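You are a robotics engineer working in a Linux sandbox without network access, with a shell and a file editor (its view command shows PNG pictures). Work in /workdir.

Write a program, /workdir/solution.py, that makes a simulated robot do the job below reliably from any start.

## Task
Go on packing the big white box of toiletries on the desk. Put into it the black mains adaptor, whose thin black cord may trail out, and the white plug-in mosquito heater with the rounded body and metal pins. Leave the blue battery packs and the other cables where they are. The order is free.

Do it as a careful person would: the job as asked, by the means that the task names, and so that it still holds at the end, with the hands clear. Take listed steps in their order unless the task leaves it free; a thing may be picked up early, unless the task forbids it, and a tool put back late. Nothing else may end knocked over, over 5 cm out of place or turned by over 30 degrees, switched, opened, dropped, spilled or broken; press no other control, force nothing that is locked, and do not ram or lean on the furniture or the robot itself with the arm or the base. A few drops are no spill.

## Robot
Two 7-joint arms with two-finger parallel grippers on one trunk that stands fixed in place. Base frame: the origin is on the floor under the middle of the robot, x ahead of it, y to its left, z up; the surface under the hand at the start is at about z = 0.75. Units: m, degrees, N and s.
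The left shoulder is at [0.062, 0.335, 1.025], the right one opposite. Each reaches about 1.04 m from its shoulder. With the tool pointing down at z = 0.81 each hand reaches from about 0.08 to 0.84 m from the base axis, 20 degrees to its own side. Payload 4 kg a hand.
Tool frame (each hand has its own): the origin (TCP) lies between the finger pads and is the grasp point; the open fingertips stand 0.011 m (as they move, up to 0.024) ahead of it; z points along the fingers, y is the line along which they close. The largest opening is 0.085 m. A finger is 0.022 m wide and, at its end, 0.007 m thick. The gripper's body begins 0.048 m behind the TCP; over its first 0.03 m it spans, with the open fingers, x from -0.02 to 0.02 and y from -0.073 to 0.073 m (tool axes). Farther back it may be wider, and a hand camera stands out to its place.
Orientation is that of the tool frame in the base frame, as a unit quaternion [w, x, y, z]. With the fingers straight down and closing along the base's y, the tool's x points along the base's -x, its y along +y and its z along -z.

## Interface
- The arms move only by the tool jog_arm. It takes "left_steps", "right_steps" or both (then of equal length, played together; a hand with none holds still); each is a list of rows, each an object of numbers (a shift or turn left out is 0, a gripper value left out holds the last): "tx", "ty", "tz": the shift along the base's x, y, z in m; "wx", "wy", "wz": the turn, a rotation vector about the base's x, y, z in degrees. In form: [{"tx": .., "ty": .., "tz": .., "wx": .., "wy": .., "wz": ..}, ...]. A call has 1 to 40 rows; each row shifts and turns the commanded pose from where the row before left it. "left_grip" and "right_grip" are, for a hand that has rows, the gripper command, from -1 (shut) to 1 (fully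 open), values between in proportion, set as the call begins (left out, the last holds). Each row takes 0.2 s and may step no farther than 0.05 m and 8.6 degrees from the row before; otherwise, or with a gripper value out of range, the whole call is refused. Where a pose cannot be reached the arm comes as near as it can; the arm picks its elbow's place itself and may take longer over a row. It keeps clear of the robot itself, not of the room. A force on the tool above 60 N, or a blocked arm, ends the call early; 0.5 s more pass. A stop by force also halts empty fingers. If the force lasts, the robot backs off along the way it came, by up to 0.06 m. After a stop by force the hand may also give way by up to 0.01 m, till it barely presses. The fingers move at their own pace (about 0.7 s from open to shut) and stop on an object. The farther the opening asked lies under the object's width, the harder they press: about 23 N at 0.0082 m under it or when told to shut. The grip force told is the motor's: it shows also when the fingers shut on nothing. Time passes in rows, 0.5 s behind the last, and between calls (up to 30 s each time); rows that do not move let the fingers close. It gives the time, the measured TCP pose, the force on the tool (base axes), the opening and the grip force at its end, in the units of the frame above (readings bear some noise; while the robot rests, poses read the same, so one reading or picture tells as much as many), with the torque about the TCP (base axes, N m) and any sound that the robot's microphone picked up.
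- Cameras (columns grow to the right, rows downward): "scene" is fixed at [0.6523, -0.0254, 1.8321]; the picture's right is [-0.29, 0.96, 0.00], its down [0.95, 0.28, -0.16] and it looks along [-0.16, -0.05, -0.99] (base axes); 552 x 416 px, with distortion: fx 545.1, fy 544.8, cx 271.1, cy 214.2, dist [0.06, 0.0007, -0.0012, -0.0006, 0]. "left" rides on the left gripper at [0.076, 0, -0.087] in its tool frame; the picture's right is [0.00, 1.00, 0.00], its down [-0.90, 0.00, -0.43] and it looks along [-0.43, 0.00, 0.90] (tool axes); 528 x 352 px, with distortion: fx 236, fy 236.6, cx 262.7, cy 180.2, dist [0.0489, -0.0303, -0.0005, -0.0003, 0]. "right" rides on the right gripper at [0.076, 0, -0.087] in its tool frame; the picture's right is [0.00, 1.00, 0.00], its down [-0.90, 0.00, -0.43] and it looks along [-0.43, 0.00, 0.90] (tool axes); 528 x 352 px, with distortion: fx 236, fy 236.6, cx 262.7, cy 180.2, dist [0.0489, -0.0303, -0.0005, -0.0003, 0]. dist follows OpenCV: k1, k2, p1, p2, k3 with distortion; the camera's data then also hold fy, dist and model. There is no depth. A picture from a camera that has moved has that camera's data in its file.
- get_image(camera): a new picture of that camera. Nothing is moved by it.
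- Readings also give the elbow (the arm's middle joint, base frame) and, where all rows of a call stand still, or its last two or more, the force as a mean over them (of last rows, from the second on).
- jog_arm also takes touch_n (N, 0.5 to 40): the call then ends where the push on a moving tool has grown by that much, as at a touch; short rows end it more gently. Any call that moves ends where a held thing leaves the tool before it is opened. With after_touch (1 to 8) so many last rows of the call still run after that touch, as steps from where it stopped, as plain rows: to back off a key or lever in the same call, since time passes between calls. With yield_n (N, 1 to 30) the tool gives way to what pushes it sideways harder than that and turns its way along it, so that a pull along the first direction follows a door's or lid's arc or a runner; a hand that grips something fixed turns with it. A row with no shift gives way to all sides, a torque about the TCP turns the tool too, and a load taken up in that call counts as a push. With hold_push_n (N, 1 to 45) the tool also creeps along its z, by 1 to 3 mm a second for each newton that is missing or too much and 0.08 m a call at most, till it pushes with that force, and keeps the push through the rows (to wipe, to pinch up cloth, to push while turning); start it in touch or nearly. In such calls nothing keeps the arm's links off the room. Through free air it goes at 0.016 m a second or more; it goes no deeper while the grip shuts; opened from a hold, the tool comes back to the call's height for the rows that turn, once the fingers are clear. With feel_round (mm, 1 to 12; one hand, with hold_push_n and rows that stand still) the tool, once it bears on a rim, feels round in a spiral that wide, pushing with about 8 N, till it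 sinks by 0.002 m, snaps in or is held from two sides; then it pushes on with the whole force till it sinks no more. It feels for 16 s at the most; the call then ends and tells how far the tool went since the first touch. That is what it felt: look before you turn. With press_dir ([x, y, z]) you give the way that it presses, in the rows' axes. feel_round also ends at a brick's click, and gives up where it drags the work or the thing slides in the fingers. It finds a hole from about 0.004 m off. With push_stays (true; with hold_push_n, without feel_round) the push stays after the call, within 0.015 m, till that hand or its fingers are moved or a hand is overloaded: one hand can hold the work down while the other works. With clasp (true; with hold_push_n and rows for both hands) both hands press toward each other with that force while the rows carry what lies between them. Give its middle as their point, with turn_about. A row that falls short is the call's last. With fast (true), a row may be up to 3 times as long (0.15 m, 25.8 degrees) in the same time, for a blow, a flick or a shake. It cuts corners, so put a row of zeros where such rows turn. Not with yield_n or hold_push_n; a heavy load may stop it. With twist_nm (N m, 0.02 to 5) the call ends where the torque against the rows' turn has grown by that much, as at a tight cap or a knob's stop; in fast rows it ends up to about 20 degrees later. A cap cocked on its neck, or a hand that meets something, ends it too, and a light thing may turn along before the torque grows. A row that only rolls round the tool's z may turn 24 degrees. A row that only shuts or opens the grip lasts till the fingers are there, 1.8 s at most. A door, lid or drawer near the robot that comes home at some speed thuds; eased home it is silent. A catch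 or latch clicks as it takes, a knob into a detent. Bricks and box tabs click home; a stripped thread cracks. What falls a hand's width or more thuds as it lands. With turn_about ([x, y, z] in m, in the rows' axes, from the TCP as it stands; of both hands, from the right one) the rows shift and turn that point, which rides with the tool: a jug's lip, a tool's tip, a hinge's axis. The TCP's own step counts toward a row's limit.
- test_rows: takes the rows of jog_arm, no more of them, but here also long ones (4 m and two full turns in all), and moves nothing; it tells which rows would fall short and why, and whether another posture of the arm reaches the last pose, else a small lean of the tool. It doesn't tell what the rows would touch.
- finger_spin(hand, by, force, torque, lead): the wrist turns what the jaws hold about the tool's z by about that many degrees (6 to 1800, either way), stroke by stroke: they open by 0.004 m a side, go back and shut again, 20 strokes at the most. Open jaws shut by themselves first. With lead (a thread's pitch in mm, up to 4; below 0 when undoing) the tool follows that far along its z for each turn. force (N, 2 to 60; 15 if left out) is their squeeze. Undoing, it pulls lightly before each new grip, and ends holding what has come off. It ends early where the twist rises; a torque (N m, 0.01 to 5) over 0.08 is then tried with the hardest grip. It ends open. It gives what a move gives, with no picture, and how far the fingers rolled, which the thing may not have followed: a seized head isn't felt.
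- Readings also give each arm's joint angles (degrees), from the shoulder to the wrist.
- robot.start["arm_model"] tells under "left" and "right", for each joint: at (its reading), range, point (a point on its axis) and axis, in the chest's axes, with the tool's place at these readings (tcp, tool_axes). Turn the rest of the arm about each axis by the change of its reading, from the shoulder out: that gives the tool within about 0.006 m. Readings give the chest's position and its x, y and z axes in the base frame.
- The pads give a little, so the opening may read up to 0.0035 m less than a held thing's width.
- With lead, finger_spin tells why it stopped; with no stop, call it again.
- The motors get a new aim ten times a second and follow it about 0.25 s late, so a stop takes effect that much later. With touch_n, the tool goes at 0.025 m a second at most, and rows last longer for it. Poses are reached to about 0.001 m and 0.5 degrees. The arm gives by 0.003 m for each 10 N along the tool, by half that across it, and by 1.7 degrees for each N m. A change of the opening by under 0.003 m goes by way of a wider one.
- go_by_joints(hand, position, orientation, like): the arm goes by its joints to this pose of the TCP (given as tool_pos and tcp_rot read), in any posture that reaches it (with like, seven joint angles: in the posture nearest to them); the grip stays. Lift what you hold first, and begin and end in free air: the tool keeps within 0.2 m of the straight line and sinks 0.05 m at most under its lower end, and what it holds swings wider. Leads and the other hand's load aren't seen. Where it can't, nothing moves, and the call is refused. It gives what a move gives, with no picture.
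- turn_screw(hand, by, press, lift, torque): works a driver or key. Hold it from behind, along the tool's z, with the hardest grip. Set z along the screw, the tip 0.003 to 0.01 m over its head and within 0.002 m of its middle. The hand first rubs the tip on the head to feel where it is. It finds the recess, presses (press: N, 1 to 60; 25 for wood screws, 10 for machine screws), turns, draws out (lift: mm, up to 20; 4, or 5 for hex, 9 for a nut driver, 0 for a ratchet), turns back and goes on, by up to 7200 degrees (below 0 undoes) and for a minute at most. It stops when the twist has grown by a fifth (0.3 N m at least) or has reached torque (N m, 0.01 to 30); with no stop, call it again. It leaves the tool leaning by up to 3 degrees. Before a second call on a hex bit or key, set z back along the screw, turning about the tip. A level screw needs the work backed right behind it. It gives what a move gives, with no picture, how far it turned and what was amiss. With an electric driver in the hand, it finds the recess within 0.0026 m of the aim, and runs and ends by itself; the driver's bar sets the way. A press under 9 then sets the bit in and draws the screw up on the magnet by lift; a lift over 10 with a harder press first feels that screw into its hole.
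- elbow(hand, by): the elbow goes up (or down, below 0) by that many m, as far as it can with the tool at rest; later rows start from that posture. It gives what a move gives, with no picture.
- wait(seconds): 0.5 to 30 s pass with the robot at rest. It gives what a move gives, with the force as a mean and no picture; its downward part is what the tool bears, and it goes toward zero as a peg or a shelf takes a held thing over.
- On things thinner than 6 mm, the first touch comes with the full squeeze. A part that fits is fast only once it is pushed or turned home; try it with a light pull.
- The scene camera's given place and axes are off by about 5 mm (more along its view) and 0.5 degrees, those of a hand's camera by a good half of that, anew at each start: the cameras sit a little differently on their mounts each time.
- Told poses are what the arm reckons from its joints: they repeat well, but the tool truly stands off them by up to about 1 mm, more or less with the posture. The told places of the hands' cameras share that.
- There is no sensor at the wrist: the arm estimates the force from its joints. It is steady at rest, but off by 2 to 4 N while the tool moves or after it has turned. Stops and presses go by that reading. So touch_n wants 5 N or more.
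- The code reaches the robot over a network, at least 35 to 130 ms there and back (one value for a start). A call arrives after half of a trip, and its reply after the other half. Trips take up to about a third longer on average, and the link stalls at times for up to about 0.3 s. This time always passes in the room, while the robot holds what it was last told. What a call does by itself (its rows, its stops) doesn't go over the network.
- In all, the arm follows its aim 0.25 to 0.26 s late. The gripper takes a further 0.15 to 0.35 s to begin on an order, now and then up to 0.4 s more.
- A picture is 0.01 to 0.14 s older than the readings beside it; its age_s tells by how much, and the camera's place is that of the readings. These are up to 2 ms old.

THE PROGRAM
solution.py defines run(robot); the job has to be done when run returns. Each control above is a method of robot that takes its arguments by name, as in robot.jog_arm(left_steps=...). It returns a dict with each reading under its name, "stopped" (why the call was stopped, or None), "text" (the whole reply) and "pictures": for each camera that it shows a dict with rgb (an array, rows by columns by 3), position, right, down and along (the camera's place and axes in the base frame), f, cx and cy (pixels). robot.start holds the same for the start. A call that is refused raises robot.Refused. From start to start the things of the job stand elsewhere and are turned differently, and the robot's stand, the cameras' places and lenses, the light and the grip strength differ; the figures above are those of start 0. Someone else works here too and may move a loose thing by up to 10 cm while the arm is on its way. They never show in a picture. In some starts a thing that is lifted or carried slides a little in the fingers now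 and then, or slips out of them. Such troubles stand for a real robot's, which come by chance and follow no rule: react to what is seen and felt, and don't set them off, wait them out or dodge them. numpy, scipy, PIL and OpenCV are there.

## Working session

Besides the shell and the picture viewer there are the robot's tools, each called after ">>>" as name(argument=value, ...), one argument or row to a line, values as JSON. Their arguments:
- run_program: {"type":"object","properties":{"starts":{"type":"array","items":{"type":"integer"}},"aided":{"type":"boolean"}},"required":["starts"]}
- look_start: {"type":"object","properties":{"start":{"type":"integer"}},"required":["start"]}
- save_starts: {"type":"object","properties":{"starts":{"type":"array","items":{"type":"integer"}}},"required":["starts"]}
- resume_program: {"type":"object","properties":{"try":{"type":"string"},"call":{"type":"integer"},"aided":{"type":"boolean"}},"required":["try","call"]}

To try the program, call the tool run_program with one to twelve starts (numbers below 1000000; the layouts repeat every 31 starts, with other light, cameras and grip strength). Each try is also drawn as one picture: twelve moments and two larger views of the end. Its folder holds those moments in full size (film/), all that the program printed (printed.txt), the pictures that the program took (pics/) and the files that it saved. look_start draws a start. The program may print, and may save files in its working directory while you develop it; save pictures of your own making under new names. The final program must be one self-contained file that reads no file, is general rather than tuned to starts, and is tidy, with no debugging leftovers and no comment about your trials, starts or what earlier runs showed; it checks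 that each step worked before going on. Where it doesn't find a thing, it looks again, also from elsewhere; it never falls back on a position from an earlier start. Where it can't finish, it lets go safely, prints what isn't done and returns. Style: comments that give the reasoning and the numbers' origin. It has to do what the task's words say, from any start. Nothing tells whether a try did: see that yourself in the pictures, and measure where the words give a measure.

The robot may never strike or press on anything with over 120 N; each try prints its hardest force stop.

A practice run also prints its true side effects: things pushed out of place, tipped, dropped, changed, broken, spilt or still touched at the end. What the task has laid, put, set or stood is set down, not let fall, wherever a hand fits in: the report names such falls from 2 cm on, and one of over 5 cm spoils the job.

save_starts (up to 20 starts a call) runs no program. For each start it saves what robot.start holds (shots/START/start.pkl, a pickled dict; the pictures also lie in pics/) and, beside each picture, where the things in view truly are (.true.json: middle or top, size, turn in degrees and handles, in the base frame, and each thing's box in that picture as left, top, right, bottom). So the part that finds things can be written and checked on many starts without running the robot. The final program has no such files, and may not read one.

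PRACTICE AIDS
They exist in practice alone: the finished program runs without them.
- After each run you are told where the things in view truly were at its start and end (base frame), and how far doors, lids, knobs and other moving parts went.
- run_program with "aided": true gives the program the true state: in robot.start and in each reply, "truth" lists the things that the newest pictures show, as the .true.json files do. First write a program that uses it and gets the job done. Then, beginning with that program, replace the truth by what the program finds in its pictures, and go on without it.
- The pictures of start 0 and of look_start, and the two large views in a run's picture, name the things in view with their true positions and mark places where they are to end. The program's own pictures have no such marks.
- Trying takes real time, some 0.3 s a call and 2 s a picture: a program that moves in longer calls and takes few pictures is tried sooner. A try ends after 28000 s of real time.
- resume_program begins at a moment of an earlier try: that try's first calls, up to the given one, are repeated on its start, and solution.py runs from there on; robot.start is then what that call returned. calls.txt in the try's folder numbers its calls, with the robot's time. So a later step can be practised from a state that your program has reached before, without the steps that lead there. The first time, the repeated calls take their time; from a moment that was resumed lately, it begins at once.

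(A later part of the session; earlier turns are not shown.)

View /workdir/dev/a.png

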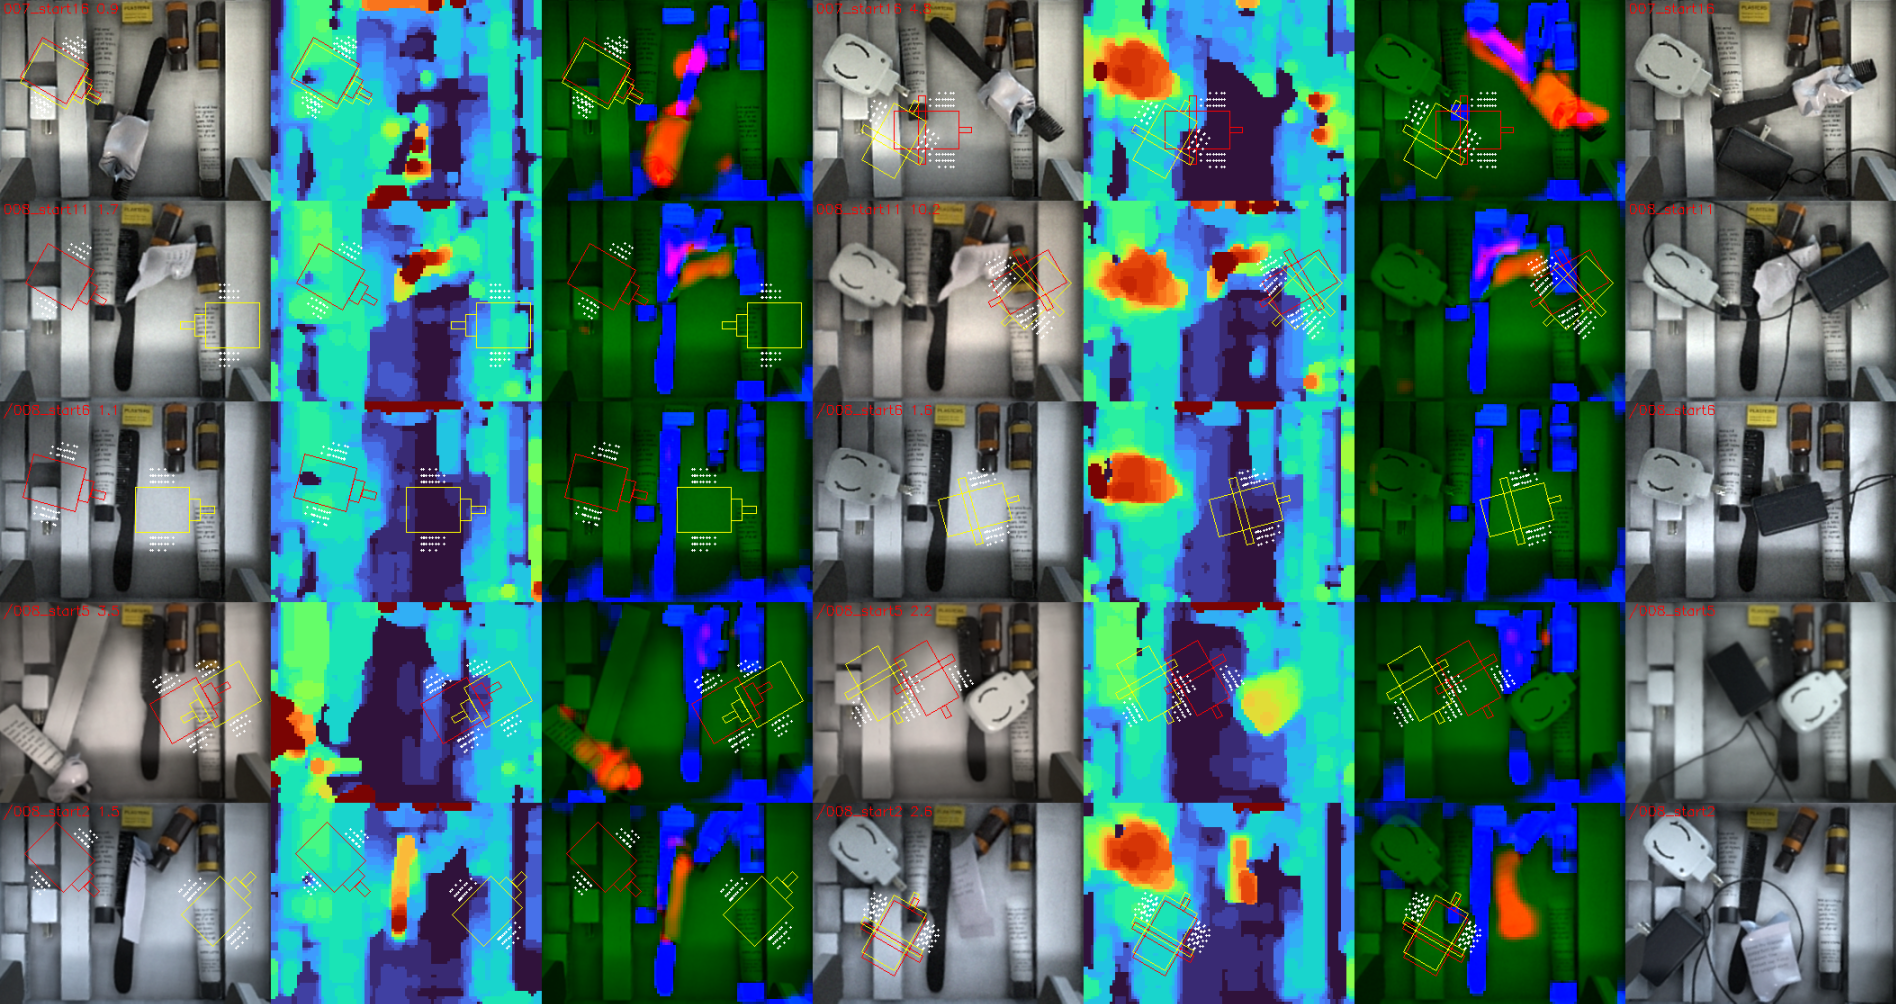

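```bash
cd /workdir && ls && wc -l src/*.py && cat build.sh && cat src/1_head.py
```

```text
build.sh
dev
pics
runs
shots
solution.py
src
start0
  146 src/1_head.py
  220 src/2_see.py
   86 src/3_contents.py
  184 src/4_plan.py
  122 src/5_move.py
  280 src/6_job.py
 1038 total
#!/bin/bash
cd /workdir; cat src/[1-6]_*.py > solution.py; [ "$1" = dev ] && cat dev/log_tail.py >> solution.py; [ -n "$2" ] && cat $2 >> solution.py; python3 -c "import ast;ast.parse(open('solution.py').read())" && wc -l solution.py
"""Pack the mosquito heater and the mains adaptor into the big white box.

For each of the two: map what already lies in the box, look closely at the thing, choose a
grip and a resting place that suit each other, carry it over, lower it until it touches,
let go, and look that it lies there. Lengths are in m, angles in degrees, base frame.
"""
from collections import namedtuple
from itertools import product

import cv2
import numpy as np
from scipy.spatial.transform import Rotation

# ---------------------------------------------------------------- the room and the robot

DESK_Z = 0.75                              # from the task
BOX_HALF = np.array([0.1515, 0.114])       # the box measures 0.303 x 0.228 x 0.125 outside
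WALL = 0.003                               # thickness of its card, walls and floor
RIM_Z = DESK_Z + 0.125
FLOOR_Z = DESK_Z + WALL
OUTLINE_Z = DESK_Z + 0.02                  # both things are some 0.03 high, with rounded edges
CARRY_Z = RIM_Z + 0.065                    # the TCP; a held thing then passes 0.035 over the rim
WORK_CENTRE, WORK_HALF = (0.62, 0.0), (0.40, 0.55)   # as much of the desk as the arms can serve

SIDE = {"left": 1, "right": -1}
SHOULDER = np.array([0.062, 0.335, 1.025])  # the left one
FULL_OPENING = 0.085
CAMERA = np.array([0.076, 0.0, -0.087])    # the hand's camera in the tool frame
CAMERA_TILT = 25.0                         # so at this pitch of the hand it looks straight down
WRIST = 0.31                               # from the TCP back to the wrist's middle (arm model)
REACH = (0.30, 0.72)                       # shoulder to wrist; folded it is 0.25, stretched 0.735

# A way in which a thing can lie. Its frame: origin under the middle of the body, x along it
# toward the tail (the heater's neck, the adaptor's cord). Parts are (x from, x to, half width).
#   body    what the cameras match, the part to be gripped first
#   extras  thin parts that need room as well
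#   grip_x  where along x the pads go
#   doubt   taken off the match, so that a rare way of lying has to be seen more clearly
Lie = namedtuple("Lie", "body extras height grip_x doubt")
Kind = namedtuple("Kind", "name dark lies")

HEATER = Kind("mosquito heater", False, (
    Lie([(-0.030, 0.030, 0.025), (0.030, 0.042, 0.012)], [(0.042, 0.058, 0.004)], 0.028, 0.0, 0.0),
    Lie([(-0.030, 0.030, 0.015), (0.030, 0.042, 0.012)], [(0.042, 0.058, 0.008)], 0.051, 0.0, 0.1),
))
# The adaptor's pins stand out of a long side, 0.005 from the middle toward the head. A finger
# is 0.022 wide, so the pads go 0.017 toward the cord: clear of the pins, still on the body.
ADAPTOR = Kind("mains adaptor", True, (
    Lie([(-0.0365, 0.0365, 0.021)], [(-0.009, -0.001, 0.038), (0.0365, 0.050, 0.003)], 0.030, 0.017, 0.0),
    Lie([(-0.0375, 0.0375, 0.016)], [(0.0365, 0.050, 0.003)], 0.060, 0.0, 0.05),
    Lie([(-0.025, 0.025, 0.018)], [], 0.075, 0.0, 0.15),
))

Thing = namedtuple("Thing", "kind lie xy yaw score")
Box = namedtuple("Box", "xy yaw score")    # yaw: the direction of the long side


def turn2(yaw):
    c, s = np.cos(np.radians(yaw)), np.sin(np.radians(yaw))
    return np.array([[c, -s], [s, c]])


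def at_height(xy, z):
    xy = np.asarray(xy, float)
    return np.concatenate([xy, np.broadcast_to(z, xy.shape[:-1])[..., None]], -1)


def grid(half, step):
    """Points of a rectangle round the origin; rows run along x, columns along y."""
    nx, ny = (int(round(h / step)) for h in half)
    return np.stack(np.mgrid[-nx:nx + 1, -ny:ny + 1], -1) * step


def disc(radius, step):
    return (np.linalg.norm(grid((radius, radius), step), axis=-1) <= radius).astype(np.uint8)


def into(frame, xy):
    """Base coordinates to those of a box or a thing."""
    return (np.asarray(xy) - frame.xy) @ turn2(frame.yaw)


def out_of(frame, xy):
    return frame.xy + np.asarray(xy) @ turn2(frame.yaw).T


def box_distance(box, xy):
    """Distance from the outside of the box's walls, below zero within."""
    over = np.abs(into(box, xy)) - BOX_HALF
    return np.linalg.norm(np.maximum(over, 0), axis=-1) + np.minimum(over.max(-1), 0)


def wrap(angle, period=360.0):
    return (angle + period / 2) % period - period / 2


def tool_axes(yaw, pitch):
    """The tool's axes as columns. At (0, 0) it points down, the camera toward the robot.
    The pitch turns it about the closing line and lifts the camera's side."""
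    return Rotation.from_euler("ZY", [yaw, pitch], degrees=True).as_matrix() @ np.diag([-1.0, 1.0, -1.0])


def tip_ahead(opening):
    """The fingertips swing forward as they close, from 0.011 to 0.024 ahead of the TCP."""
    return 0.024 - 0.013 * (opening / FULL_OPENING) ** 2.5


def hand_blocks(opening):
    """The hand as blocks ((x range), (y range), (z range)) in the tool frame, from its
    outline in side views."""
    pad, tip = opening / 2, tip_ahead(opening)
    knuckle, link = pad + 0.034, 0.062 + 0.15 * opening
    blocks = [((-0.020, 0.020), (-0.042, 0.042), (-0.100, -0.052)),      # palm
              ((-0.038, 0.038), (-0.038, 0.038), (-0.220, -0.098)),      # wrist
              ((-0.055, -0.032), (-0.017, 0.017), (-0.123, -0.082))]     # block on its back
    for s in (-1, 1):
        blocks += [((-0.011, 0.011), (s * pad, s * (pad + 0.007)), (tip - 0.040, tip)),
                   ((-0.011, 0.011), (s * pad, s * (pad + 0.014)), (tip - 0.040, tip - 0.007)),
                   ((-0.020, 0.020), (s * max(pad - 0.012, 0), s * knuckle), (tip - 0.066, tip - 0.040)),
                   ((-0.020, 0.020), (s * 0.010, s * max(knuckle, link)), (tip - 0.106, tip - 0.066))]
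    return blocks


CAMERA_BLOCKS = [((0.038, 0.070), (-0.008, 0.008), (-0.128, -0.100)),    # bracket
                 ((0.064, 0.086), (-0.016, 0.016), (-0.117, -0.083)),    # camera
                 ((0.086, 0.099), (-0.016, 0.016), (-0.117, -0.095)),
                 ((0.035, 0.077), (-0.047, 0.047), (-0.172, -0.136))]    # the arm's own sensor head


def block_points(blocks, step):
    """Points on the blocks' faces."""
    found = []
    for block in blocks:
        axes = [np.linspace(a, b, int(abs(b - a) / step) + 2) for a, b in block]
        points = np.stack(np.meshgrid(*axes, indexing="ij"), -1)
        face = np.ones(points.shape[:3], bool)
        face[1:-1, 1:-1, 1:-1] = False
        found.append(points[face])
    return np.concatenate(found)


def tool_pose(readings, hand):
    w, x, y, z = readings[hand + "_tcp_rot"]
    return np.array(readings[hand + "_tool_pos"], float), Rotation.from_quat([x, y, z, w]).as_matrix()
```

```bash
cd /workdir && cat src/2_see.py
```

```text
# ---------------------------------------------------------------- seeing

def ramp(value, zero, one):
    return np.clip((value - zero) / (one - zero), 0, 1)


def blur(image, sigma):
    return cv2.GaussianBlur(image.astype(np.float32), (0, 0), sigma)


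class View:
    """A picture, what its colours mean, and which of its pixels the robot does not cover."""

    def __init__(self, camera, picture, readings):
        self.picture = picture
        self.eye = np.array(picture["position"], float)
        self.axes = np.array([picture["right"], picture["down"], picture["along"]], float).T
        self.free = np.ones(picture["rgb"].shape[:2], np.uint8)
        for hand in SIDE:
            self.cover_arm(readings, hand, own=hand == camera)

        # Ratios of the channels do not depend on shadows; the 10 keeps the grain of dark
        # pixels down. The wood has a yellowness of 0.5 to 0.85 and, in the lamp's sheen,
        # still 0.2; white and black things have the camera's colour cast, within 0.1 of zero.
        red, green, blue = np.moveaxis(np.log(blur(picture["rgb"], 0.7) + 10), -1, 0)
        self.light = np.log(picture["rgb"].astype(np.float32).mean(-1) + 10)
        self.lilac = (red + blue) / 2 - green
        self.yellow = (red + green) / 2 - blue
        self.wood = ramp(self.yellow, 0.12, 0.30)
        wooden = (self.free > 0) & (self.yellow > 0.35)
        self.wood_light = np.median(self.light[wooden] if wooden.any() else self.light)

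    def pixels(self, points, distort=True):
        """Where points appear; far outside the picture for those beside or behind the camera."""
        p = self.picture
        local = (points - self.eye) @ self.axes
        depth = np.maximum(local[..., 2], 0.004)
        x, y = local[..., 0] / depth, local[..., 1] / depth
        if distort:
            k1, k2, p1, p2, k3 = p.get("dist", np.zeros(5))
            r2 = np.minimum(x * x + y * y, 2.0)    # the lens model holds only within the picture
            gain = 1 + r2 * (k1 + r2 * (k2 + r2 * k3))
            x, y = (x * gain + 2 * p1 * x * y + p2 * (r2 + 2 * x * x),
                    y * gain + 2 * p2 * x * y + p1 * (r2 + 2 * y * y))
        pixels = np.stack([p["cx"] + p["f"] * x, p["cy"] + p.get("fy", p["f"]) * y], -1)
        return np.clip(pixels, -20000, 20000).astype(np.float32)

    def cover(self, points):
        """Take the outline of a convex body out of the picture."""
        if ((points - self.eye) @ self.axes[:, 2]).min() > 0:
            outline = cv2.convexHull(np.round(self.pixels(points, distort=False)).astype(np.int32))
            cv2.fillConvexPoly(self.free, outline, 0)
            cv2.polylines(self.free, [outline], True, 0, 9)

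    def cover_arm(self, readings, hand, own):
        position, axes = tool_pose(readings, hand)
        blocks = hand_blocks(readings[hand + "_width"]) + ([] if own else CAMERA_BLOCKS)
        for block in blocks:
            self.cover(position + np.array(list(product(*block))) @ axes.T)
        if not own:
            joints = [position - 0.2 * axes[:, 2], position - WRIST * axes[:, 2],
                      np.array(readings[hand + "_elbow"], float)]
            ball = 0.062 * np.vstack([np.eye(3), -np.eye(3), 0.58 * np.array(list(product((-1, 1), repeat=3)))])
            for a, b in zip(joints, joints[1:]):
                self.cover(np.vstack([a + ball, b + ball]))

    def read(self, points, *images):
        """Whether the points (a 2-D array of them) are in sight, and the images' values there."""
        where = self.pixels(points)
        seen = cv2.remap(self.free, where, None, cv2.INTER_NEAREST) > 0
        return (seen,) + tuple(cv2.remap(i.astype(np.float32), where, None, cv2.INTER_LINEAR,
                                         borderMode=cv2.BORDER_REPLICATE) for i in images)

    def at_rim_height(self, points):
        """Where the lines of sight to the points pass the height of the box's rim."""
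        share = (RIM_Z - points[..., 2:]) / (self.eye[2] - points[..., 2:])
        return (points + share * (self.eye - points))[..., :2]


def correlate(image, weights):
    return cv2.filter2D(image.astype(np.float32), -1, (weights / weights.sum()).astype(np.float32),
                        borderType=cv2.BORDER_REPLICATE)


def rim_evidence(view, poses):
    """For rows of (x, y, yaw, scale): how well the picture shows a rim there, 0 to 1. The rim
    is a thin line, lighter than the wall within, and mostly has wood outside of it."""
    half, along = BOX_HALF - WALL / 2, np.linspace(-0.95, 0.95, 20)
    points, normals = [], []
    for normal in np.array([(1, 0), (-1, 0), (0, 1), (0, -1)]):
        points.append((normal + along[:, None] * normal[::-1]) * half)
        normals.append(np.tile(normal, (len(along), 1)))
    points, normals = np.concatenate(points), np.concatenate(normals)
    turns = np.moveaxis(turn2(poses[:, 2]), -1, 0).transpose(0, 2, 1)
    light, samples = blur(view.light, 0.6), []
    for offset in (-0.005, 0.0, 0.005):
        xy = poses[:, None, :2] + (points + offset * normals) @ turns * poses[:, 3, None, None]
        samples.append(view.read(at_height(xy, RIM_Z), light, view.wood))
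    (seen_in, inner, wood_in), (_, on, wood_on), (seen_out, outer, wood_out) = samples
    line = ramp(on - np.maximum(inner, outer), -0.03, 0.25) * (1 - 0.5 * wood_on)
    evidence = 0.6 * line * (1 - wood_in) + 0.4 * np.maximum(wood_out - wood_in, 0)
    seen = seen_in & seen_out
    # With under a third of the rim in sight, the missing part counts against the pose.
    return (evidence * seen).sum(1) / np.maximum(seen.sum(1), len(points) / 3)


def fit_box(view, guess, within):
    """The box's pose near a guess, and by how much the camera is higher than it is told."""
    best = np.array([*guess.xy, guess.yaw, 1.0])
    for reach, step, yaws, scales in ((within, 0.003, np.arange(-4.5, 5, 1.5), [0]),
                                      (0.004, 0.001, np.arange(-1.2, 1.3, 0.4), [-0.015, 0, 0.015]),
                                      (0.001, 0.0005, [-0.2, 0, 0.2], np.arange(-0.012, 0.013, 0.003))):
        shifts = np.array([(x, y, a, s) for x, y in grid((reach, reach), step).reshape(-1, 2)
                           for a in yaws for s in scales])
        poses = best + shifts
        scores = rim_evidence(view, poses)
        # Where the picture leaves a direction open, the pose stays with the guess.
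        index = np.argmax(scores - 1.0 * np.linalg.norm(poses[:, :2] - guess.xy, axis=1))
        best = poses[index]
    return Box(best[:2], best[2], scores[index]), (view.eye[2] - RIM_Z) * (1 / best[3] - 1)


def search_box(view):
    """The best pose of the box anywhere on the desk."""
    step, fine = 0.006, 0.002
    xy = grid(np.add(WORK_HALF, 0.05), fine) + WORK_CENTRE
    seen, light, wood = view.read(at_height(xy, RIM_Z), blur(view.light, 0.6), view.wood)
    line = ramp(cv2.morphologyEx(light, cv2.MORPH_TOPHAT, np.ones((5, 5))), 0.03, 0.2) * seen
    line = cv2.dilate(line.astype(np.float32), np.ones((5, 5)))[1::3, 1::3]
    wood, xy = blur(np.where(seen, wood, 0.5), 1)[1::3, 1::3], xy[1::3, 1::3]
    guesses = []
    for yaw in np.arange(0, 180, 4.0):
        distance = box_distance(Box(np.zeros(2), yaw, 0), grid((0.21, 0.21), step))
        score = (correlate(line, np.abs(distance) < 0.004) - correlate(wood, distance < 0)
                 + correlate(wood, (distance > 0.003) & (distance < 0.02)))
        index = np.unravel_index(np.argmax(score), score.shape)
        guesses.append(Box(xy[index], yaw, score[index]))
    return fit_box(view, max(guesses, key=lambda b: b.score), 0.021)[0]


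def part_distance(parts, xy, corner=0.004):
    """Distance from the union of rounded rectangles (x from, x to, half width)."""
    distances = []
    for x0, x1, half in parts:
        over = np.abs(xy - [(x0 + x1) / 2, 0]) - [(x1 - x0) / 2 - corner, half - corner]
        distances.append(np.linalg.norm(np.maximum(over, 0), axis=-1) + np.minimum(over.max(-1), 0) - corner)
    return np.min(distances, axis=0)


def likeness(view, kind, box, xy, step):
    """For a grid of points on the desk: whether each is in sight, how much it looks like the
    thing, and how much like anything but the desk."""
    points = at_height(xy, OUTLINE_Z)
    seen, light, wood, yellow, lilac = view.read(points, view.light, view.wood, view.yellow, blur(view.lilac, 2))
    passing = view.at_rim_height(points)
    for share in np.linspace(-0.2, 1, 13):    # what is in or behind the box does not count
        seen &= box_distance(box, xy + share * (passing - xy)) > 0.003
    # The sheen pales the wood, so a thing's want of yellow is judged against the wood round it.
    window = np.ones((int(0.065 / step) | 1,) * 2)
    around = cv2.morphologyEx(blur(np.where(seen, yellow, 0.6), 0.002 / step), cv2.MORPH_CLOSE, window)
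    neutral = ramp(yellow / np.maximum(around, 0.2), 0.65, 0.35)
    # The adaptor has about a third of the wood's brightness, the heater even in shadow as much
    # as the wood. Neither is blue (the battery packs), and the heater is not lilac (the pouch).
    dark = ramp(light - view.wood_light, -0.10, -0.40)
    like = neutral * ramp(yellow, -0.55, -0.35) * (dark if kind.dark else (1 - dark) * ramp(lilac, 0.08, 0.05))
    return seen, like, np.max([like, 0.5 * neutral, dark * (1 - wood)], axis=0)


def desk_map(views, kind, box, centre, half, step):
    """A patch of the desk from above, as the mean of the views: what lies lower, on the floor
    or a chair, is seen in different places and fades. The unseen counts a little for both."""
    xy = grid(half, step) + centre
    seen, like, other = map(np.array, zip(*(likeness(view, kind, box, xy, step) for view in views)))
    return (xy,) + tuple(((seen * m).sum(0) + 0.003) / (seen.sum(0) + 0.01) for m in (like, other))


def match_thing(views, kind, box, centre, half, step, lies, yaws, shun=()):
    """Slide the thing's outline over the desk: it has to be filled, with desk all round it."""
    edge = int(round(0.07 / step))
    xy, like, other = desk_map(views, kind, box, centre, np.add(half, edge * step), step)
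    radius = np.linalg.norm(grid((edge * step,) * 2, step), axis=-1)
    penalty = 0.5 * correlate(other, (radius > 0.055) & (radius < 0.07))
    penalty += 0.5 * np.maximum(np.linalg.norm(xy - centre, axis=-1) - 0.25, 0)    # the likelier places first
    for place in shun:
        penalty += np.linalg.norm(xy - place, axis=-1) < 0.04
    around, best = grid((0.056, 0.056), step), None
    for lie, yaw in product(lies, yaws):
        distance = part_distance(lie.body, around @ turn2(yaw), 0.004 if kind.dark else 0.011)
        score = (correlate(like, ramp(distance, 0, -step) * np.where(distance > -0.007, 1, 0.5))
                 - correlate(other, ramp(distance, 0, step) * ramp(distance, 0.009, 0.007)))
        score = (score - penalty - lie.doubt)[edge:-edge, edge:-edge]
        index = np.unravel_index(np.argmax(score), score.shape)
        if best is None or score[index] > best.score:
            best = Thing(kind, lie, xy[edge:-edge, edge:-edge][index], yaw, float(score[index]))
    return best


def guess_thing(views, kind, box, shun):
    """The likeliest place of the thing on the whole desk, away from the places to shun."""
    return match_thing(views, kind, box, WORK_CENTRE, WORK_HALF, 0.004, kind.lies, range(0, 360, 30), shun)


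def fit_thing(view, guess, box):
    """The thing's exact pose, given that it lies within 0.014 and 12 degrees of a guess."""
    yaws = guess.yaw + np.arange(-12, 13, 2.0)
    return match_thing([view], guess.kind, box, guess.xy, (0.014, 0.014), 0.001, [guess.lie], yaws)


def find_thing(view, kind, box, near):
    """The thing in a picture from close above, within 0.12 of a point."""
    rough = match_thing([view], kind, box, near, (0.12, 0.12), 0.003, kind.lies, range(0, 360, 15))
    ends = [fit_thing(view, rough._replace(yaw=wrap(rough.yaw + flip)), box) for flip in (0, 180)]
    if not kind.dark:
        return max(ends, key=lambda thing: thing.score)
    # The adaptor's outline is alike at both ends; its tail is where the cord's dark sleeve comes out.
    xy, like, _ = desk_map([view], kind, box, rough.xy, (0.07, 0.07), 0.001)
    sleeve = [(rough.lie.body[0][1] + 0.004, rough.lie.body[0][1] + 0.012, 0.006)]
    return max(ends, key=lambda thing: like[part_distance(sleeve, into(thing, xy)) < 0].mean())
```

```bash
cd /workdir && cat src/3_contents.py src/4_plan.py
```

```text
# ---------------------------------------------------------------- what lies in the box

CELL = 0.003
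CELLS = grid(BOX_HALF - WALL, CELL)        # the box's floor, in the box's frame

# Maps over CELLS.
#   height    above the box's floor
#   restless  0 to 1: the soft pouch, and whatever moved between the pictures
#   loose     0 to 1: bottles, caps and the comb, which roll or slide; the cartons are white
Contents = namedtuple("Contents", "height restless loose")


def smoothest(cost, slope=0.15, jump=0.8):
    """The best layer for each cell of a cost volume, preferring that of its neighbours
    (semi-global matching). This carries heights from the edges over plain white card."""
    total = np.zeros_like(cost)
    for axis, way in product((0, 1), (1, -1)):
        path = None
        for line, result in zip(np.moveaxis(cost, axis, 0)[::way], np.moveaxis(total, axis, 0)[::way]):
            if path is None:
                path = line
            else:
                least = path.min(-1, keepdims=True)
                come = np.minimum(path, least + jump)
                come[:, 1:] = np.minimum(come[:, 1:], path[:, :-1] + slope)
                come[:, :-1] = np.minimum(come[:, :-1], path[:, 1:] + slope)
                path = line + come - least
            result += path
    return total.argmin(-1)


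def mean_of_seen(views, box, points, images):
    """Each view's image at points in the box, which views see them, and their mean."""
    seen, values = map(np.array, zip(*(view.read(points, image) for view, image in zip(views, images))))
    seen &= np.array([box_distance(box, view.at_rim_height(points)) < -0.005 for view in views])
    return values, seen, (values * seen).sum(0) / np.maximum(seen.sum(0), 1)


def map_contents(views, box):
    """There is no depth, so each cell takes the height at which the views agree about it."""
    xy = out_of(box, grid(np.abs(CELLS[0, 0]), CELL / 2))
    levels = np.arange(-0.002, 0.075, 0.002, dtype=np.float32)
    # Only fine detail is compared: the hand's shadow wanders from picture to picture.
    details = [np.tanh((blur(view.light, 0.7) - blur(view.light, 3)) / 0.06) for view in views]
    costs = []
    for level in levels:
        values, seen, mean = mean_of_seen(views, box, at_height(xy, FLOOR_Z + level), details)
        spread = (np.abs(values - mean) * seen).sum(0) / np.maximum(seen.sum(0) - 1, 1)
        # What fewer than two views see costs 0.3, about as much as plain card with its grain.
        costs.append((blur(spread, 1.3) + 0.03) / (blur(seen.sum(0) >= 2, 1.3) + 0.1))
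    costs = np.dstack(costs)
    chosen = smoothest(costs + 1.2 * levels)    # where nothing tells, the lower height is the likelier
    height = cv2.medianBlur(np.maximum(levels[chosen], 0), 5)
    height = cv2.morphologyEx(height, cv2.MORPH_OPEN, disc(0.007, CELL / 2))    # narrower peaks are mismatches
    misfit = blur(np.take_along_axis(costs, chosen[..., None], -1)[..., 0], 4)

    points = at_height(xy, FLOOR_Z + height)
    lilac, yellow, light = (mean_of_seen(views, box, points, [getattr(view, name) for view in views])[2]
                            for name in ("lilac", "yellow", "light"))
    lilac, yellow, light = (m - np.median(m) for m in (lilac, yellow, light))
    loose = np.maximum(ramp(light, -0.45, -0.75), ramp(yellow, 0.15, 0.30))
    loose = cv2.morphologyEx(loose, cv2.MORPH_OPEN, np.ones((7, 7)))    # not the dark gaps between cartons
    pouch = ramp(blur(np.clip(lilac, -0.02, 0.05) * (1 - loose), 4), 0.012, 0.024)
    restless = np.maximum(pouch, ramp(misfit, 0.38, 0.50))
    return Contents(*(m[::2, ::2].astype(np.float32) for m in (height, restless, loose)))


def measure_box(views, guess):
    """The box as one hand's camera sees it. The rim's known size tells by how much that camera
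    sits off its told height; the views are put right by that."""
    error = np.median([fit_box(view, guess, 0.012)[1] for view in views])
    for view in views:
        view.eye[2] += error
    xy, yaw, score = zip(*(fit_box(view, guess, 0.009)[0] for view in views))
    return Box(np.median(xy, axis=0), np.median(yaw), min(score))


def dark_body_at(view, box, place):
    """Whether the picture shows, about that place, a black patch too wide for a comb or a bottle."""
    xy = out_of(box, place.xy + grid((0.05, 0.05), 0.002))
    seen, light = view.read(at_height(xy, FLOOR_Z + place.height + 0.025), view.light)
    card = np.percentile(view.read(at_height(out_of(box, CELLS), FLOOR_Z + 0.02), view.light)[1], 75)
    dark = (seen & (light < card - 0.6)).astype(np.uint8)
    return cv2.erode(dark, disc(0.016, 0.002), borderValue=0).any()


# ---------------------------------------------------------------- choosing a grip and a place

Pose = namedtuple("Pose", "position yaw pitch")

# How a hand holds a thing. The pitch stays from the desk to the box, so the thing stays level.
#   turn     the hand's yaw less the thing's
#   offset   the TCP in the thing's frame, from the middle of its underside
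#   aside    how far the open hand is moved along the closing line, away from the box
Grip = namedtuple("Grip", "hand turn pitch offset aside opening cost")
Place = namedtuple("Place", "xy yaw height cost")    # in the box's frame
Plan = namedtuple("Plan", "cost grip place")

RELEASE = 0.012     # the fingers open by just this much in the box
CLEARANCE = 0.007   # from the walls: the cameras sit up to 0.004 off, the arm 0.001 to 0.002


def width_of(lie):
    return 2 * lie.body[0][2]


def own_yaw(hand, yaw):
    """The yaw as that arm gets to it. From the start, the last joint lets each hand turn by
    300 degrees toward its own side and hardly at all toward the other."""
    return wrap(yaw - 150 * SIDE[hand]) + 150 * SIDE[hand]


def strain(hand, position, yaw, pitch):
    """0 for a pose well within reach, 1 and more for one beyond it."""
    wrist = position - WRIST * tool_axes(yaw, pitch)[:, 2]
    distance = np.linalg.norm(wrist - SHOULDER * [1, SIDE[hand], 1], axis=-1)
    twist = abs(own_yaw(hand, yaw) - 150 * SIDE[hand])
    return np.maximum(np.maximum(distance - REACH[1], REACH[0] - distance) / 0.04 + 1, max(twist / 30 - 4, 0))


def raised(pose, z):
    return pose._replace(position=at_height(pose.position[:2], z))


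def hand_points(opening, yaw, pitch):
    return block_points(hand_blocks(opening) + CAMERA_BLOCKS, 0.008) @ tool_axes(yaw, pitch).T


def wall_clearance(box, pose, opening):
    """How far the hand, outside the box, stays from its walls."""
    points = pose.position + hand_points(opening, pose.yaw, pose.pitch)
    return np.maximum(box_distance(box, points[:, :2]), points[:, 2] - RIM_Z - 0.003).min()


def grasp_pose(thing, grip):
    xy = out_of(thing, grip.offset[:2] + [0, grip.aside])
    return Pose(at_height(xy, DESK_Z + grip.offset[2]), thing.yaw + grip.turn, grip.pitch)


def release_pose(box, place, grip):
    yaw = box.yaw + place.yaw
    xy = out_of(box, place.xy) + turn2(yaw) @ grip.offset[:2]
    return Pose(at_height(xy, FLOOR_Z + place.height + grip.offset[2]), yaw + grip.turn, grip.pitch)


def fit_grip(thing, box, hand, turn, pitch):
    """That way of gripping the thing where it lies, or None if it is out of reach or the box
    is in the way."""
    width, axes = width_of(thing.lie), tool_axes(turn, pitch)
    tip = tip_ahead(width)
    # The fingers' lowest corner stays 0.005 above the desk, or takes the top 0.025 of a tall thing.
    z = max(0.005, thing.lie.height - 0.025) - tip * axes[2, 2] + 0.011 * abs(axes[2, 0])
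    offset = np.array([thing.lie.grip_x - (tip - 0.008) * axes[0, 2], 0, z])
    # Each finger gets 0.012 of play. Near the box the play on its side is given up to 0.006,
    # first by a narrower opening and then by moving the hand aside.
    for cost, (play, aside) in enumerate(((0.012, 0), (0.008, 0), (0.012, 0.006), (0.012, -0.006),
                                          (0.017, 0.011), (0.017, -0.011))):
        grip = Grip(hand, turn, pitch, offset, aside, min(width + 2 * play, FULL_OPENING), 0)
        pose = grasp_pose(thing, grip)
        effort = max(strain(hand, *pose), strain(hand, *raised(pose, CARRY_Z)))
        if effort < 1 and wall_clearance(box, pose, grip.opening) > CLEARANCE:
            return grip._replace(cost=0.1 * cost + 0.5 * effort + abs(pitch - CAMERA_TILT) / 40)
    return None


def highest(image, footprint):
    return cv2.dilate(image, footprint.astype(np.uint8), borderType=cv2.BORDER_REPLICATE)


def rest_map(contents, thing, yaw):
    """For the thing over each cell: the height at which it lands, and what speaks against it.
    A cost of 1 stands for about 0.005 of settling after it is let go."""
    lie, local = thing.lie, grid((0.066, 0.066), CELL) @ turn2(yaw)
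    body, whole = part_distance(lie.body[:1], local), part_distance(lie.body + lie.extras, local)
    # Necks and pins are some 0.006 higher than the underside.
    height = np.maximum(highest(contents.height, body < -0.002), highest(contents.height, whole < 0.003) - 0.006)
    # It stays put if something bears it beyond its middle in every direction. The map draws
    # things up to two cells too wide, which is taken off here.
    solid = cv2.erode(contents.height, disc(2 * CELL, CELL))
    borne = np.min([highest(solid, (body < -0.002) & (local @ turn2(way)[:, 0] > 0.005))
                    for way in range(0, 360, 45)], axis=0)
    cost = (height - borne) / 0.005 + height / 0.05 + 8 * ramp(height, 0.035, 0.05)    # no high piles
    cost += 4 * correlate(contents.loose, whole < 0.004)
    for reach, weight in ((0.0, 4.0), (0.012, 2.0), (0.03, 1.0)):    # restless things come nearer
        cost += weight * highest(contents.restless, body < reach)
    near_restless = blur(contents.restless, 0.035 / CELL)
    cost += 3 * near_restless
    if thing.kind is ADAPTOR:    # the cord's loop comes down some 0.09 behind it
        index = ((CELLS - CELLS[0, 0] + 0.09 * turn2(yaw)[:, 0]) / CELL).astype(np.float32)
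        cost += 4 * cv2.remap(near_restless, index[..., 1], index[..., 0], cv2.INTER_NEAREST)
    return height, (cost + highest(cost, np.ones((3, 3)))) / 2    # the aim is good to about a cell


def best_place(contents, box, thing, grip, rests, shun=()):
    """Where that grip sets the thing down best, or None. rests: rest_map's results by yaw."""
    lie, best = thing.lie, None
    outline = np.array([(x, y * half, 0) for x0, x1, half in lie.body + lie.extras for x in (x0, x1) for y in (-1, 1)])
    for yaw, (height, cost) in rests.items():
        spin = Rotation.from_euler("z", yaw, degrees=True).as_matrix()
        tcp = spin @ grip.offset
        hand = tcp + hand_points(width_of(lie) + RELEASE, yaw + grip.turn, grip.pitch)
        # All that goes under the rim needs room within the walls, even if it lands 0.015 lower.
        points = np.vstack([outline @ spin.T, hand[np.argsort(hand[:, 2])]])
        last = np.searchsorted(points[:, 2], RIM_Z - FLOOR_Z + 0.015 - height) - 1
        farthest = np.maximum(CELLS + np.maximum.accumulate(points[:, :2])[last],
                              -CELLS - np.minimum.accumulate(points[:, :2])[last])
        room = (BOX_HALF - WALL - farthest).min(-1)
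        effort = strain(grip.hand, at_height(out_of(box, CELLS + tcp[:2]), CARRY_Z),
                        box.yaw + yaw + grip.turn, grip.pitch)
        allowed = (room > CLEARANCE) & (effort < 1)
        for place in shun:
            allowed &= np.linalg.norm(CELLS - place.xy, axis=-1) > 0.03
        allowed[1::2] = allowed[:, 1::2] = False
        if not allowed.any():
            continue

        # The fingers are not to land before the thing does, nor to open against anything.
        low = hand[hand[:, 2] < 0.05]
        index = np.argwhere(allowed)[:, None] + np.round(low[:, :2] / CELL).astype(int)
        under = tuple(np.moveaxis(np.clip(index, 0, np.subtract(height.shape, 1)), -1, 0))
        overlap = (contents.height[under] - low[:, 2]).max(1) - height[allowed]
        total = (cost + 0.5 * effort + ramp(room, 0.02, CLEARANCE))[allowed]
        total += np.maximum(overlap + 0.002, 0) / 0.004 + 2 * contents.restless[under][:, low[:, 2] < 0.025].max(1)
        # A small turn keeps the cord from winding round the hand.
        swing = own_yaw(grip.hand, box.yaw + yaw + grip.turn) - own_yaw(grip.hand, thing.yaw + grip.turn)
        total += abs(swing) / (120 if thing.kind is ADAPTOR else 400)
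        i = np.argmin(total)
        if best is None or total[i] < best.cost:
            best = Place(CELLS[allowed][i], yaw, float(height[allowed][i]), float(total[i]))
    return best


def rest_maps(contents, thing):
    return {yaw: rest_map(contents, thing, yaw) for yaw in range(0, 360, 15)}


def possible_grips(thing, box):
    grips = (fit_grip(thing, box, *way) for way in product(SIDE, (0, 180), (10, 25, 40)))
    return [grip for grip in grips if grip is not None]


def ranked_plans(contents, box, thing):
    """The ways to pack the thing, the best first."""
    rests = rest_maps(contents, thing)
    pairs = [(grip, best_place(contents, box, thing, grip, rests)) for grip in possible_grips(thing, box)]
    return sorted((Plan(grip.cost + place.cost, grip, place) for grip, place in pairs if place), key=lambda p: p.cost)


def with_thing(contents, thing, place, margin):
    """The contents as they will be with the thing set down, and a margin round it."""
    covered = part_distance(thing.lie.body + thing.lie.extras, into(place, CELLS)) < margin
    return contents._replace(height=np.where(covered, np.float32(place.height + thing.lie.height), contents.height))


def plans_leaving_room(contents, box, thing, later):
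    """The box has few good places. If another thing is to follow, whichever of the two gains
    more by it has the first choice."""
    plans = ranked_plans(contents, box, thing)
    theirs = ranked_plans(contents, box, later) if plans and later else []
    if not theirs:
        return plans
    left_over = ranked_plans(with_thing(contents, thing, plans[0].place, 0.006), box, later)
    if left_over and left_over[0].cost < theirs[0].cost + 0.5:
        return plans
    modest = ranked_plans(with_thing(contents, later, theirs[0].place, 0.012), box, thing)
    if modest and (not left_over or modest[0].cost + theirs[0].cost < plans[0].cost + left_over[0].cost):
        return modest + plans
    return plans
```

```bash
cd /workdir && cat src/5_move.py; cat dev/log_tail.py
```

```text
# ---------------------------------------------------------------- moving

class Setback(Exception):
    """A step did not work out; the next try begins with a new look."""


# The force estimate is off by up to 4 N while the tool moves, and by up to 6 N when it turns
# from rising to sinking. So a way down begins with the firmer touch and ends with the light one.
FIRM_TOUCH, LIGHT_TOUCH = 9.0, 5.0
STILL = {"tz": 0.0}


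def other(hand):
    return "left" if hand == "right" else "right"


def park_pose(hand):
    """Out of the other arm's way and the scene camera's, the camera toward the desk's middle."""
    return Pose(np.array([0.38, 0.44 * SIDE[hand], 1.10]), 130 * SIDE[hand], 35)


def viewing_pose(hand, target, eye_z, yaws):
    """The camera over a point of the desk, at the first of the yaws that is in reach. Where
    the arm is too short for that, it looks in from the robot's side."""
    poses = []
    for yaw, pitch in product(np.multiply(yaws, SIDE[hand]), (CAMERA_TILT, 35, 45)):
        back = turn2(yaw)[:, 0] * (eye_z - RIM_Z) * np.tan(np.radians(pitch - CAMERA_TILT))
        poses.append(Pose(at_height(target + back, eye_z) - tool_axes(yaw, pitch) @ CAMERA, yaw, pitch))
    return min(poses, key=lambda pose: max(strain(hand, *pose), 0.9))


def grip_command(opening):
    return float(np.clip(2 * opening / FULL_OPENING - 1, -1, 1))


class Arms:
    """The robot's controls in terms of poses, and its latest readings."""

    def __init__(self, robot):
        self.robot, self.readings = robot, robot.start

    def look(self, camera):
        return View(camera, self.robot.get_image(camera=camera)["pictures"][camera], self.readings)

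    def width(self, hand):
        return self.readings[hand + "_width"]

    def pose(self, hand):
        position, axes = tool_pose(self.readings, hand)
        yaw, pitch = np.degrees(np.arctan2([-axes[0, 1], axes[2, 0]], [axes[1, 1], -axes[2, 2]]))
        return Pose(position, own_yaw(hand, yaw), pitch)

    def off(self, hand, pose):
        return np.linalg.norm(self.pose(hand).position - pose.position)

    def rows(self, hand, legs, angle=8.0):
        """Rows along straight lines from the hand's pose. A leg is a pose and the rows' length."""
        rows, (position, axes) = [], tool_pose(self.readings, hand)
        start = np.hstack(self.pose(hand))
        for pose, step in legs:
            end = np.array([*pose.position, own_yaw(hand, pose.yaw), pose.pitch])
            count = max(np.linalg.norm((end - start)[:3]) / step, np.linalg.norm((end - start)[3:]) / angle)
            for point in np.linspace(start, end, int(count) + 2)[1:]:
                turned = tool_axes(*point[3:])
                turn = Rotation.from_matrix(turned @ axes.T).as_rotvec(degrees=True)
                rows.append(dict(zip(("tx", "ty", "tz", "wx", "wy", "wz"), np.hstack([point[:3] - position, turn]).tolist())))
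                position, axes = point[:3], turned
            start = end
        return rows

    def jog(self, rows, **options):
        """Play rows, given by hand, 40 to a call. Gives why they were stopped, or None."""
        count = max(map(len, rows.values()))
        for first in range(0, count, 40):
            steps = {hand + "_steps": (own + [STILL] * count)[first:min(first + 40, count)] for hand, own in rows.items()}
            self.readings = self.robot.jog_arm(**steps, **options)
            if self.readings["stopped"]:
                break
        return self.readings["stopped"]

    def can_follow(self, hand, poses):
        reply = self.robot.test_rows(**{hand + "_steps": self.rows(hand, [(pose, 0.3) for pose in poses], 45.0)})
        return not reply.get(hand + " hand would fall short")

    def rise(self, hand):
        """Straight up to above the rim, slowly over the first 0.02."""
        pose = self.pose(hand)
        if pose.position[2] < CARRY_Z - 0.01:
            legs = [(raised(pose, min(pose.position[2] + 0.02, CARRY_Z)), 0.008), (raised(pose, CARRY_Z), 0.03)]
            if self.jog({hand: self.rows(hand, legs)}):
                raise Setback(f"the {hand} arm {self.readings['stopped']}")

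    def travel(self, hand, pose, opening=None, within=0.006):
        """Through the free air above the rim, while the other arm makes way. The last row stands
        still, so that the arm is at rest for a picture."""
        for side in SIDE:
            self.rise(side)
        options = {} if opening is None else {hand + "_grip": grip_command(opening)}
        for _ in range(2):
            rows = {hand: self.rows(hand, [(pose, 0.045)]) + [STILL]}
            if self.off(other(hand), park_pose(other(hand))) > 0.05:
                rows[other(hand)] = self.rows(other(hand), [(park_pose(other(hand)), 0.045)])
            if self.jog(rows, **options):
                raise Setback(f"the {hand} arm {self.readings['stopped']}")
            if self.off(hand, pose) < within:
                return
        raise Setback(f"the {hand} arm does not get to its pose")

    def park(self):
        for hand in SIDE:
            if self.off(hand, park_pose(hand)) > 0.05:
                self.travel(hand, park_pose(hand), within=0.05)

    def sink(self, hand, pose, z, force, step=0.005):
        """Over to above the pose, then down to z or until something is touched. True if it is."""
        legs = [(raised(pose, self.pose(hand).position[2]), 0.005), (raised(pose, z), step)]
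        return bool(self.jog({hand: self.rows(hand, legs)}, touch_n=force))

    def set_opening(self, hand, opening):
        self.jog({hand: [STILL]}, **{hand + "_grip": grip_command(opening)})




# ======== dev logging
import pickle as _pk, sys as _sys, time as _time
_LOG = []
_look = Arms.look
def _caller(n=2):
    f = _sys._getframe(n); names = []
    while f and len(names) < 3:
        if f.f_code.co_name not in ('<listcomp>', '<genexpr>', '<lambda>', '_w'): names.append(f.f_code.co_name)
        f = f.f_back
    return '<'.join(names)
def _l(self, camera):
    v = _look(self, camera)
    _LOG.append(dict(tag=_caller(), cam=camera, pic=v.picture, state={k: x for k, x in self.readings.items() if k not in ('pictures', 'truth', 'text', 'arm_model')}))
    print('   pic', len(_LOG) - 1, camera, _caller())
    return v
Arms.look = _l
_jog = Arms.jog
def _j(self, rows, **o):
    t0 = self.readings['time_s']; hand = next(iter(rows))
    s = _jog(self, rows, **o); r = self.readings; p = self.pose(hand)
    print('   %6.1f %s %-38s %s y%.0f p%.0f w%.4f g%.0f F%s %s' % (r['time_s'], hand[0] + '+ '[len(rows) < 2] + '%2d' % max(map(len, rows.values())), _caller(), p.position.round(4), p.yaw, p.pitch, r[hand + '_width'], r[hand + '_grip_force'], r[hand + '_force'], (r['stopped'] or '')[:60]))
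    return s
Arms.jog = _j
def _fmt(x):
    if isinstance(x, Thing): return 'Thing(%s L%d %s %.0f s=%.2f)' % (x.kind.name, x.kind.lies.index(x.lie), x.xy.round(4), x.yaw, x.score)
    if isinstance(x, Box): return 'Box(%s %.1f s=%.2f)' % (np.round(x.xy, 4), x.yaw, x.score)
    if isinstance(x, Grip): return 'Grip(%s t%d p%d aside %.3f open %.3f c=%.2f)' % (x.hand, x.turn, x.pitch, x.aside, x.opening, x.cost)
    if isinstance(x, Place): return 'Place(%s %d h=%.3f c=%.2f)' % (x.xy.round(3), x.yaw, x.height, x.cost)
    if isinstance(x, Plan): return 'Plan(%.2f %s %s)' % (x.cost, _fmt(x.grip), _fmt(x.place))
    if isinstance(x, Contents): return 'Contents'
    if isinstance(x, (list, tuple)): return '[' + ', '.join(_fmt(y) for y in x[:2]) + ']'
    return str(x)
_EV = []
def _wrap(f, name, keep=False):
    def _w(*a, **k):
        r = f(*a, **k); print(' *', name, _fmt(r))
        if keep: _EV.append((name, len(_LOG), _plain(r)))
        return r
    return _w
def _plain(x):
    if isinstance(x, Thing): return dict(kind=x.kind.name, lie=x.kind.lies.index(x.lie), xy=x.xy, yaw=x.yaw, score=x.score)
    if isinstance(x, Plan): return [x.cost, _plain(x.grip), _plain(x.place)]
    if hasattr(x, '_asdict'): return dict(x._asdict())
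    if isinstance(x, (list, tuple)): return [_plain(y) for y in x]
    return x
for _n in ('guess_thing', 'find_thing', 'measure_box', 'map_contents', 'ranked_plans', 'heap_grew', 'dark_body_at'):
    globals()[_n] = _wrap(globals()[_n], _n, True)
for _n in ('choose', 'put_in', 'pick_up', 'see_again'):
    setattr(Packer, _n, _wrap(getattr(Packer, _n), _n, True))
Arms.can_follow = _wrap(Arms.can_follow, 'can_follow')
_adopt = Packer.adopt_box
def _a(self, box, *a):
    r = _adopt(self, box, *a); print(' * box', _fmt(box), r); _EV.append(('box', len(_LOG), _plain(self.box))); return r
Packer.adopt_box = _a
_run = run
def run(robot):
    try: _run(robot)
    finally:
        _pk.dump(_LOG, open('log.pkl', 'wb')); _pk.dump(_EV, open('events.pkl', 'wb'))
```

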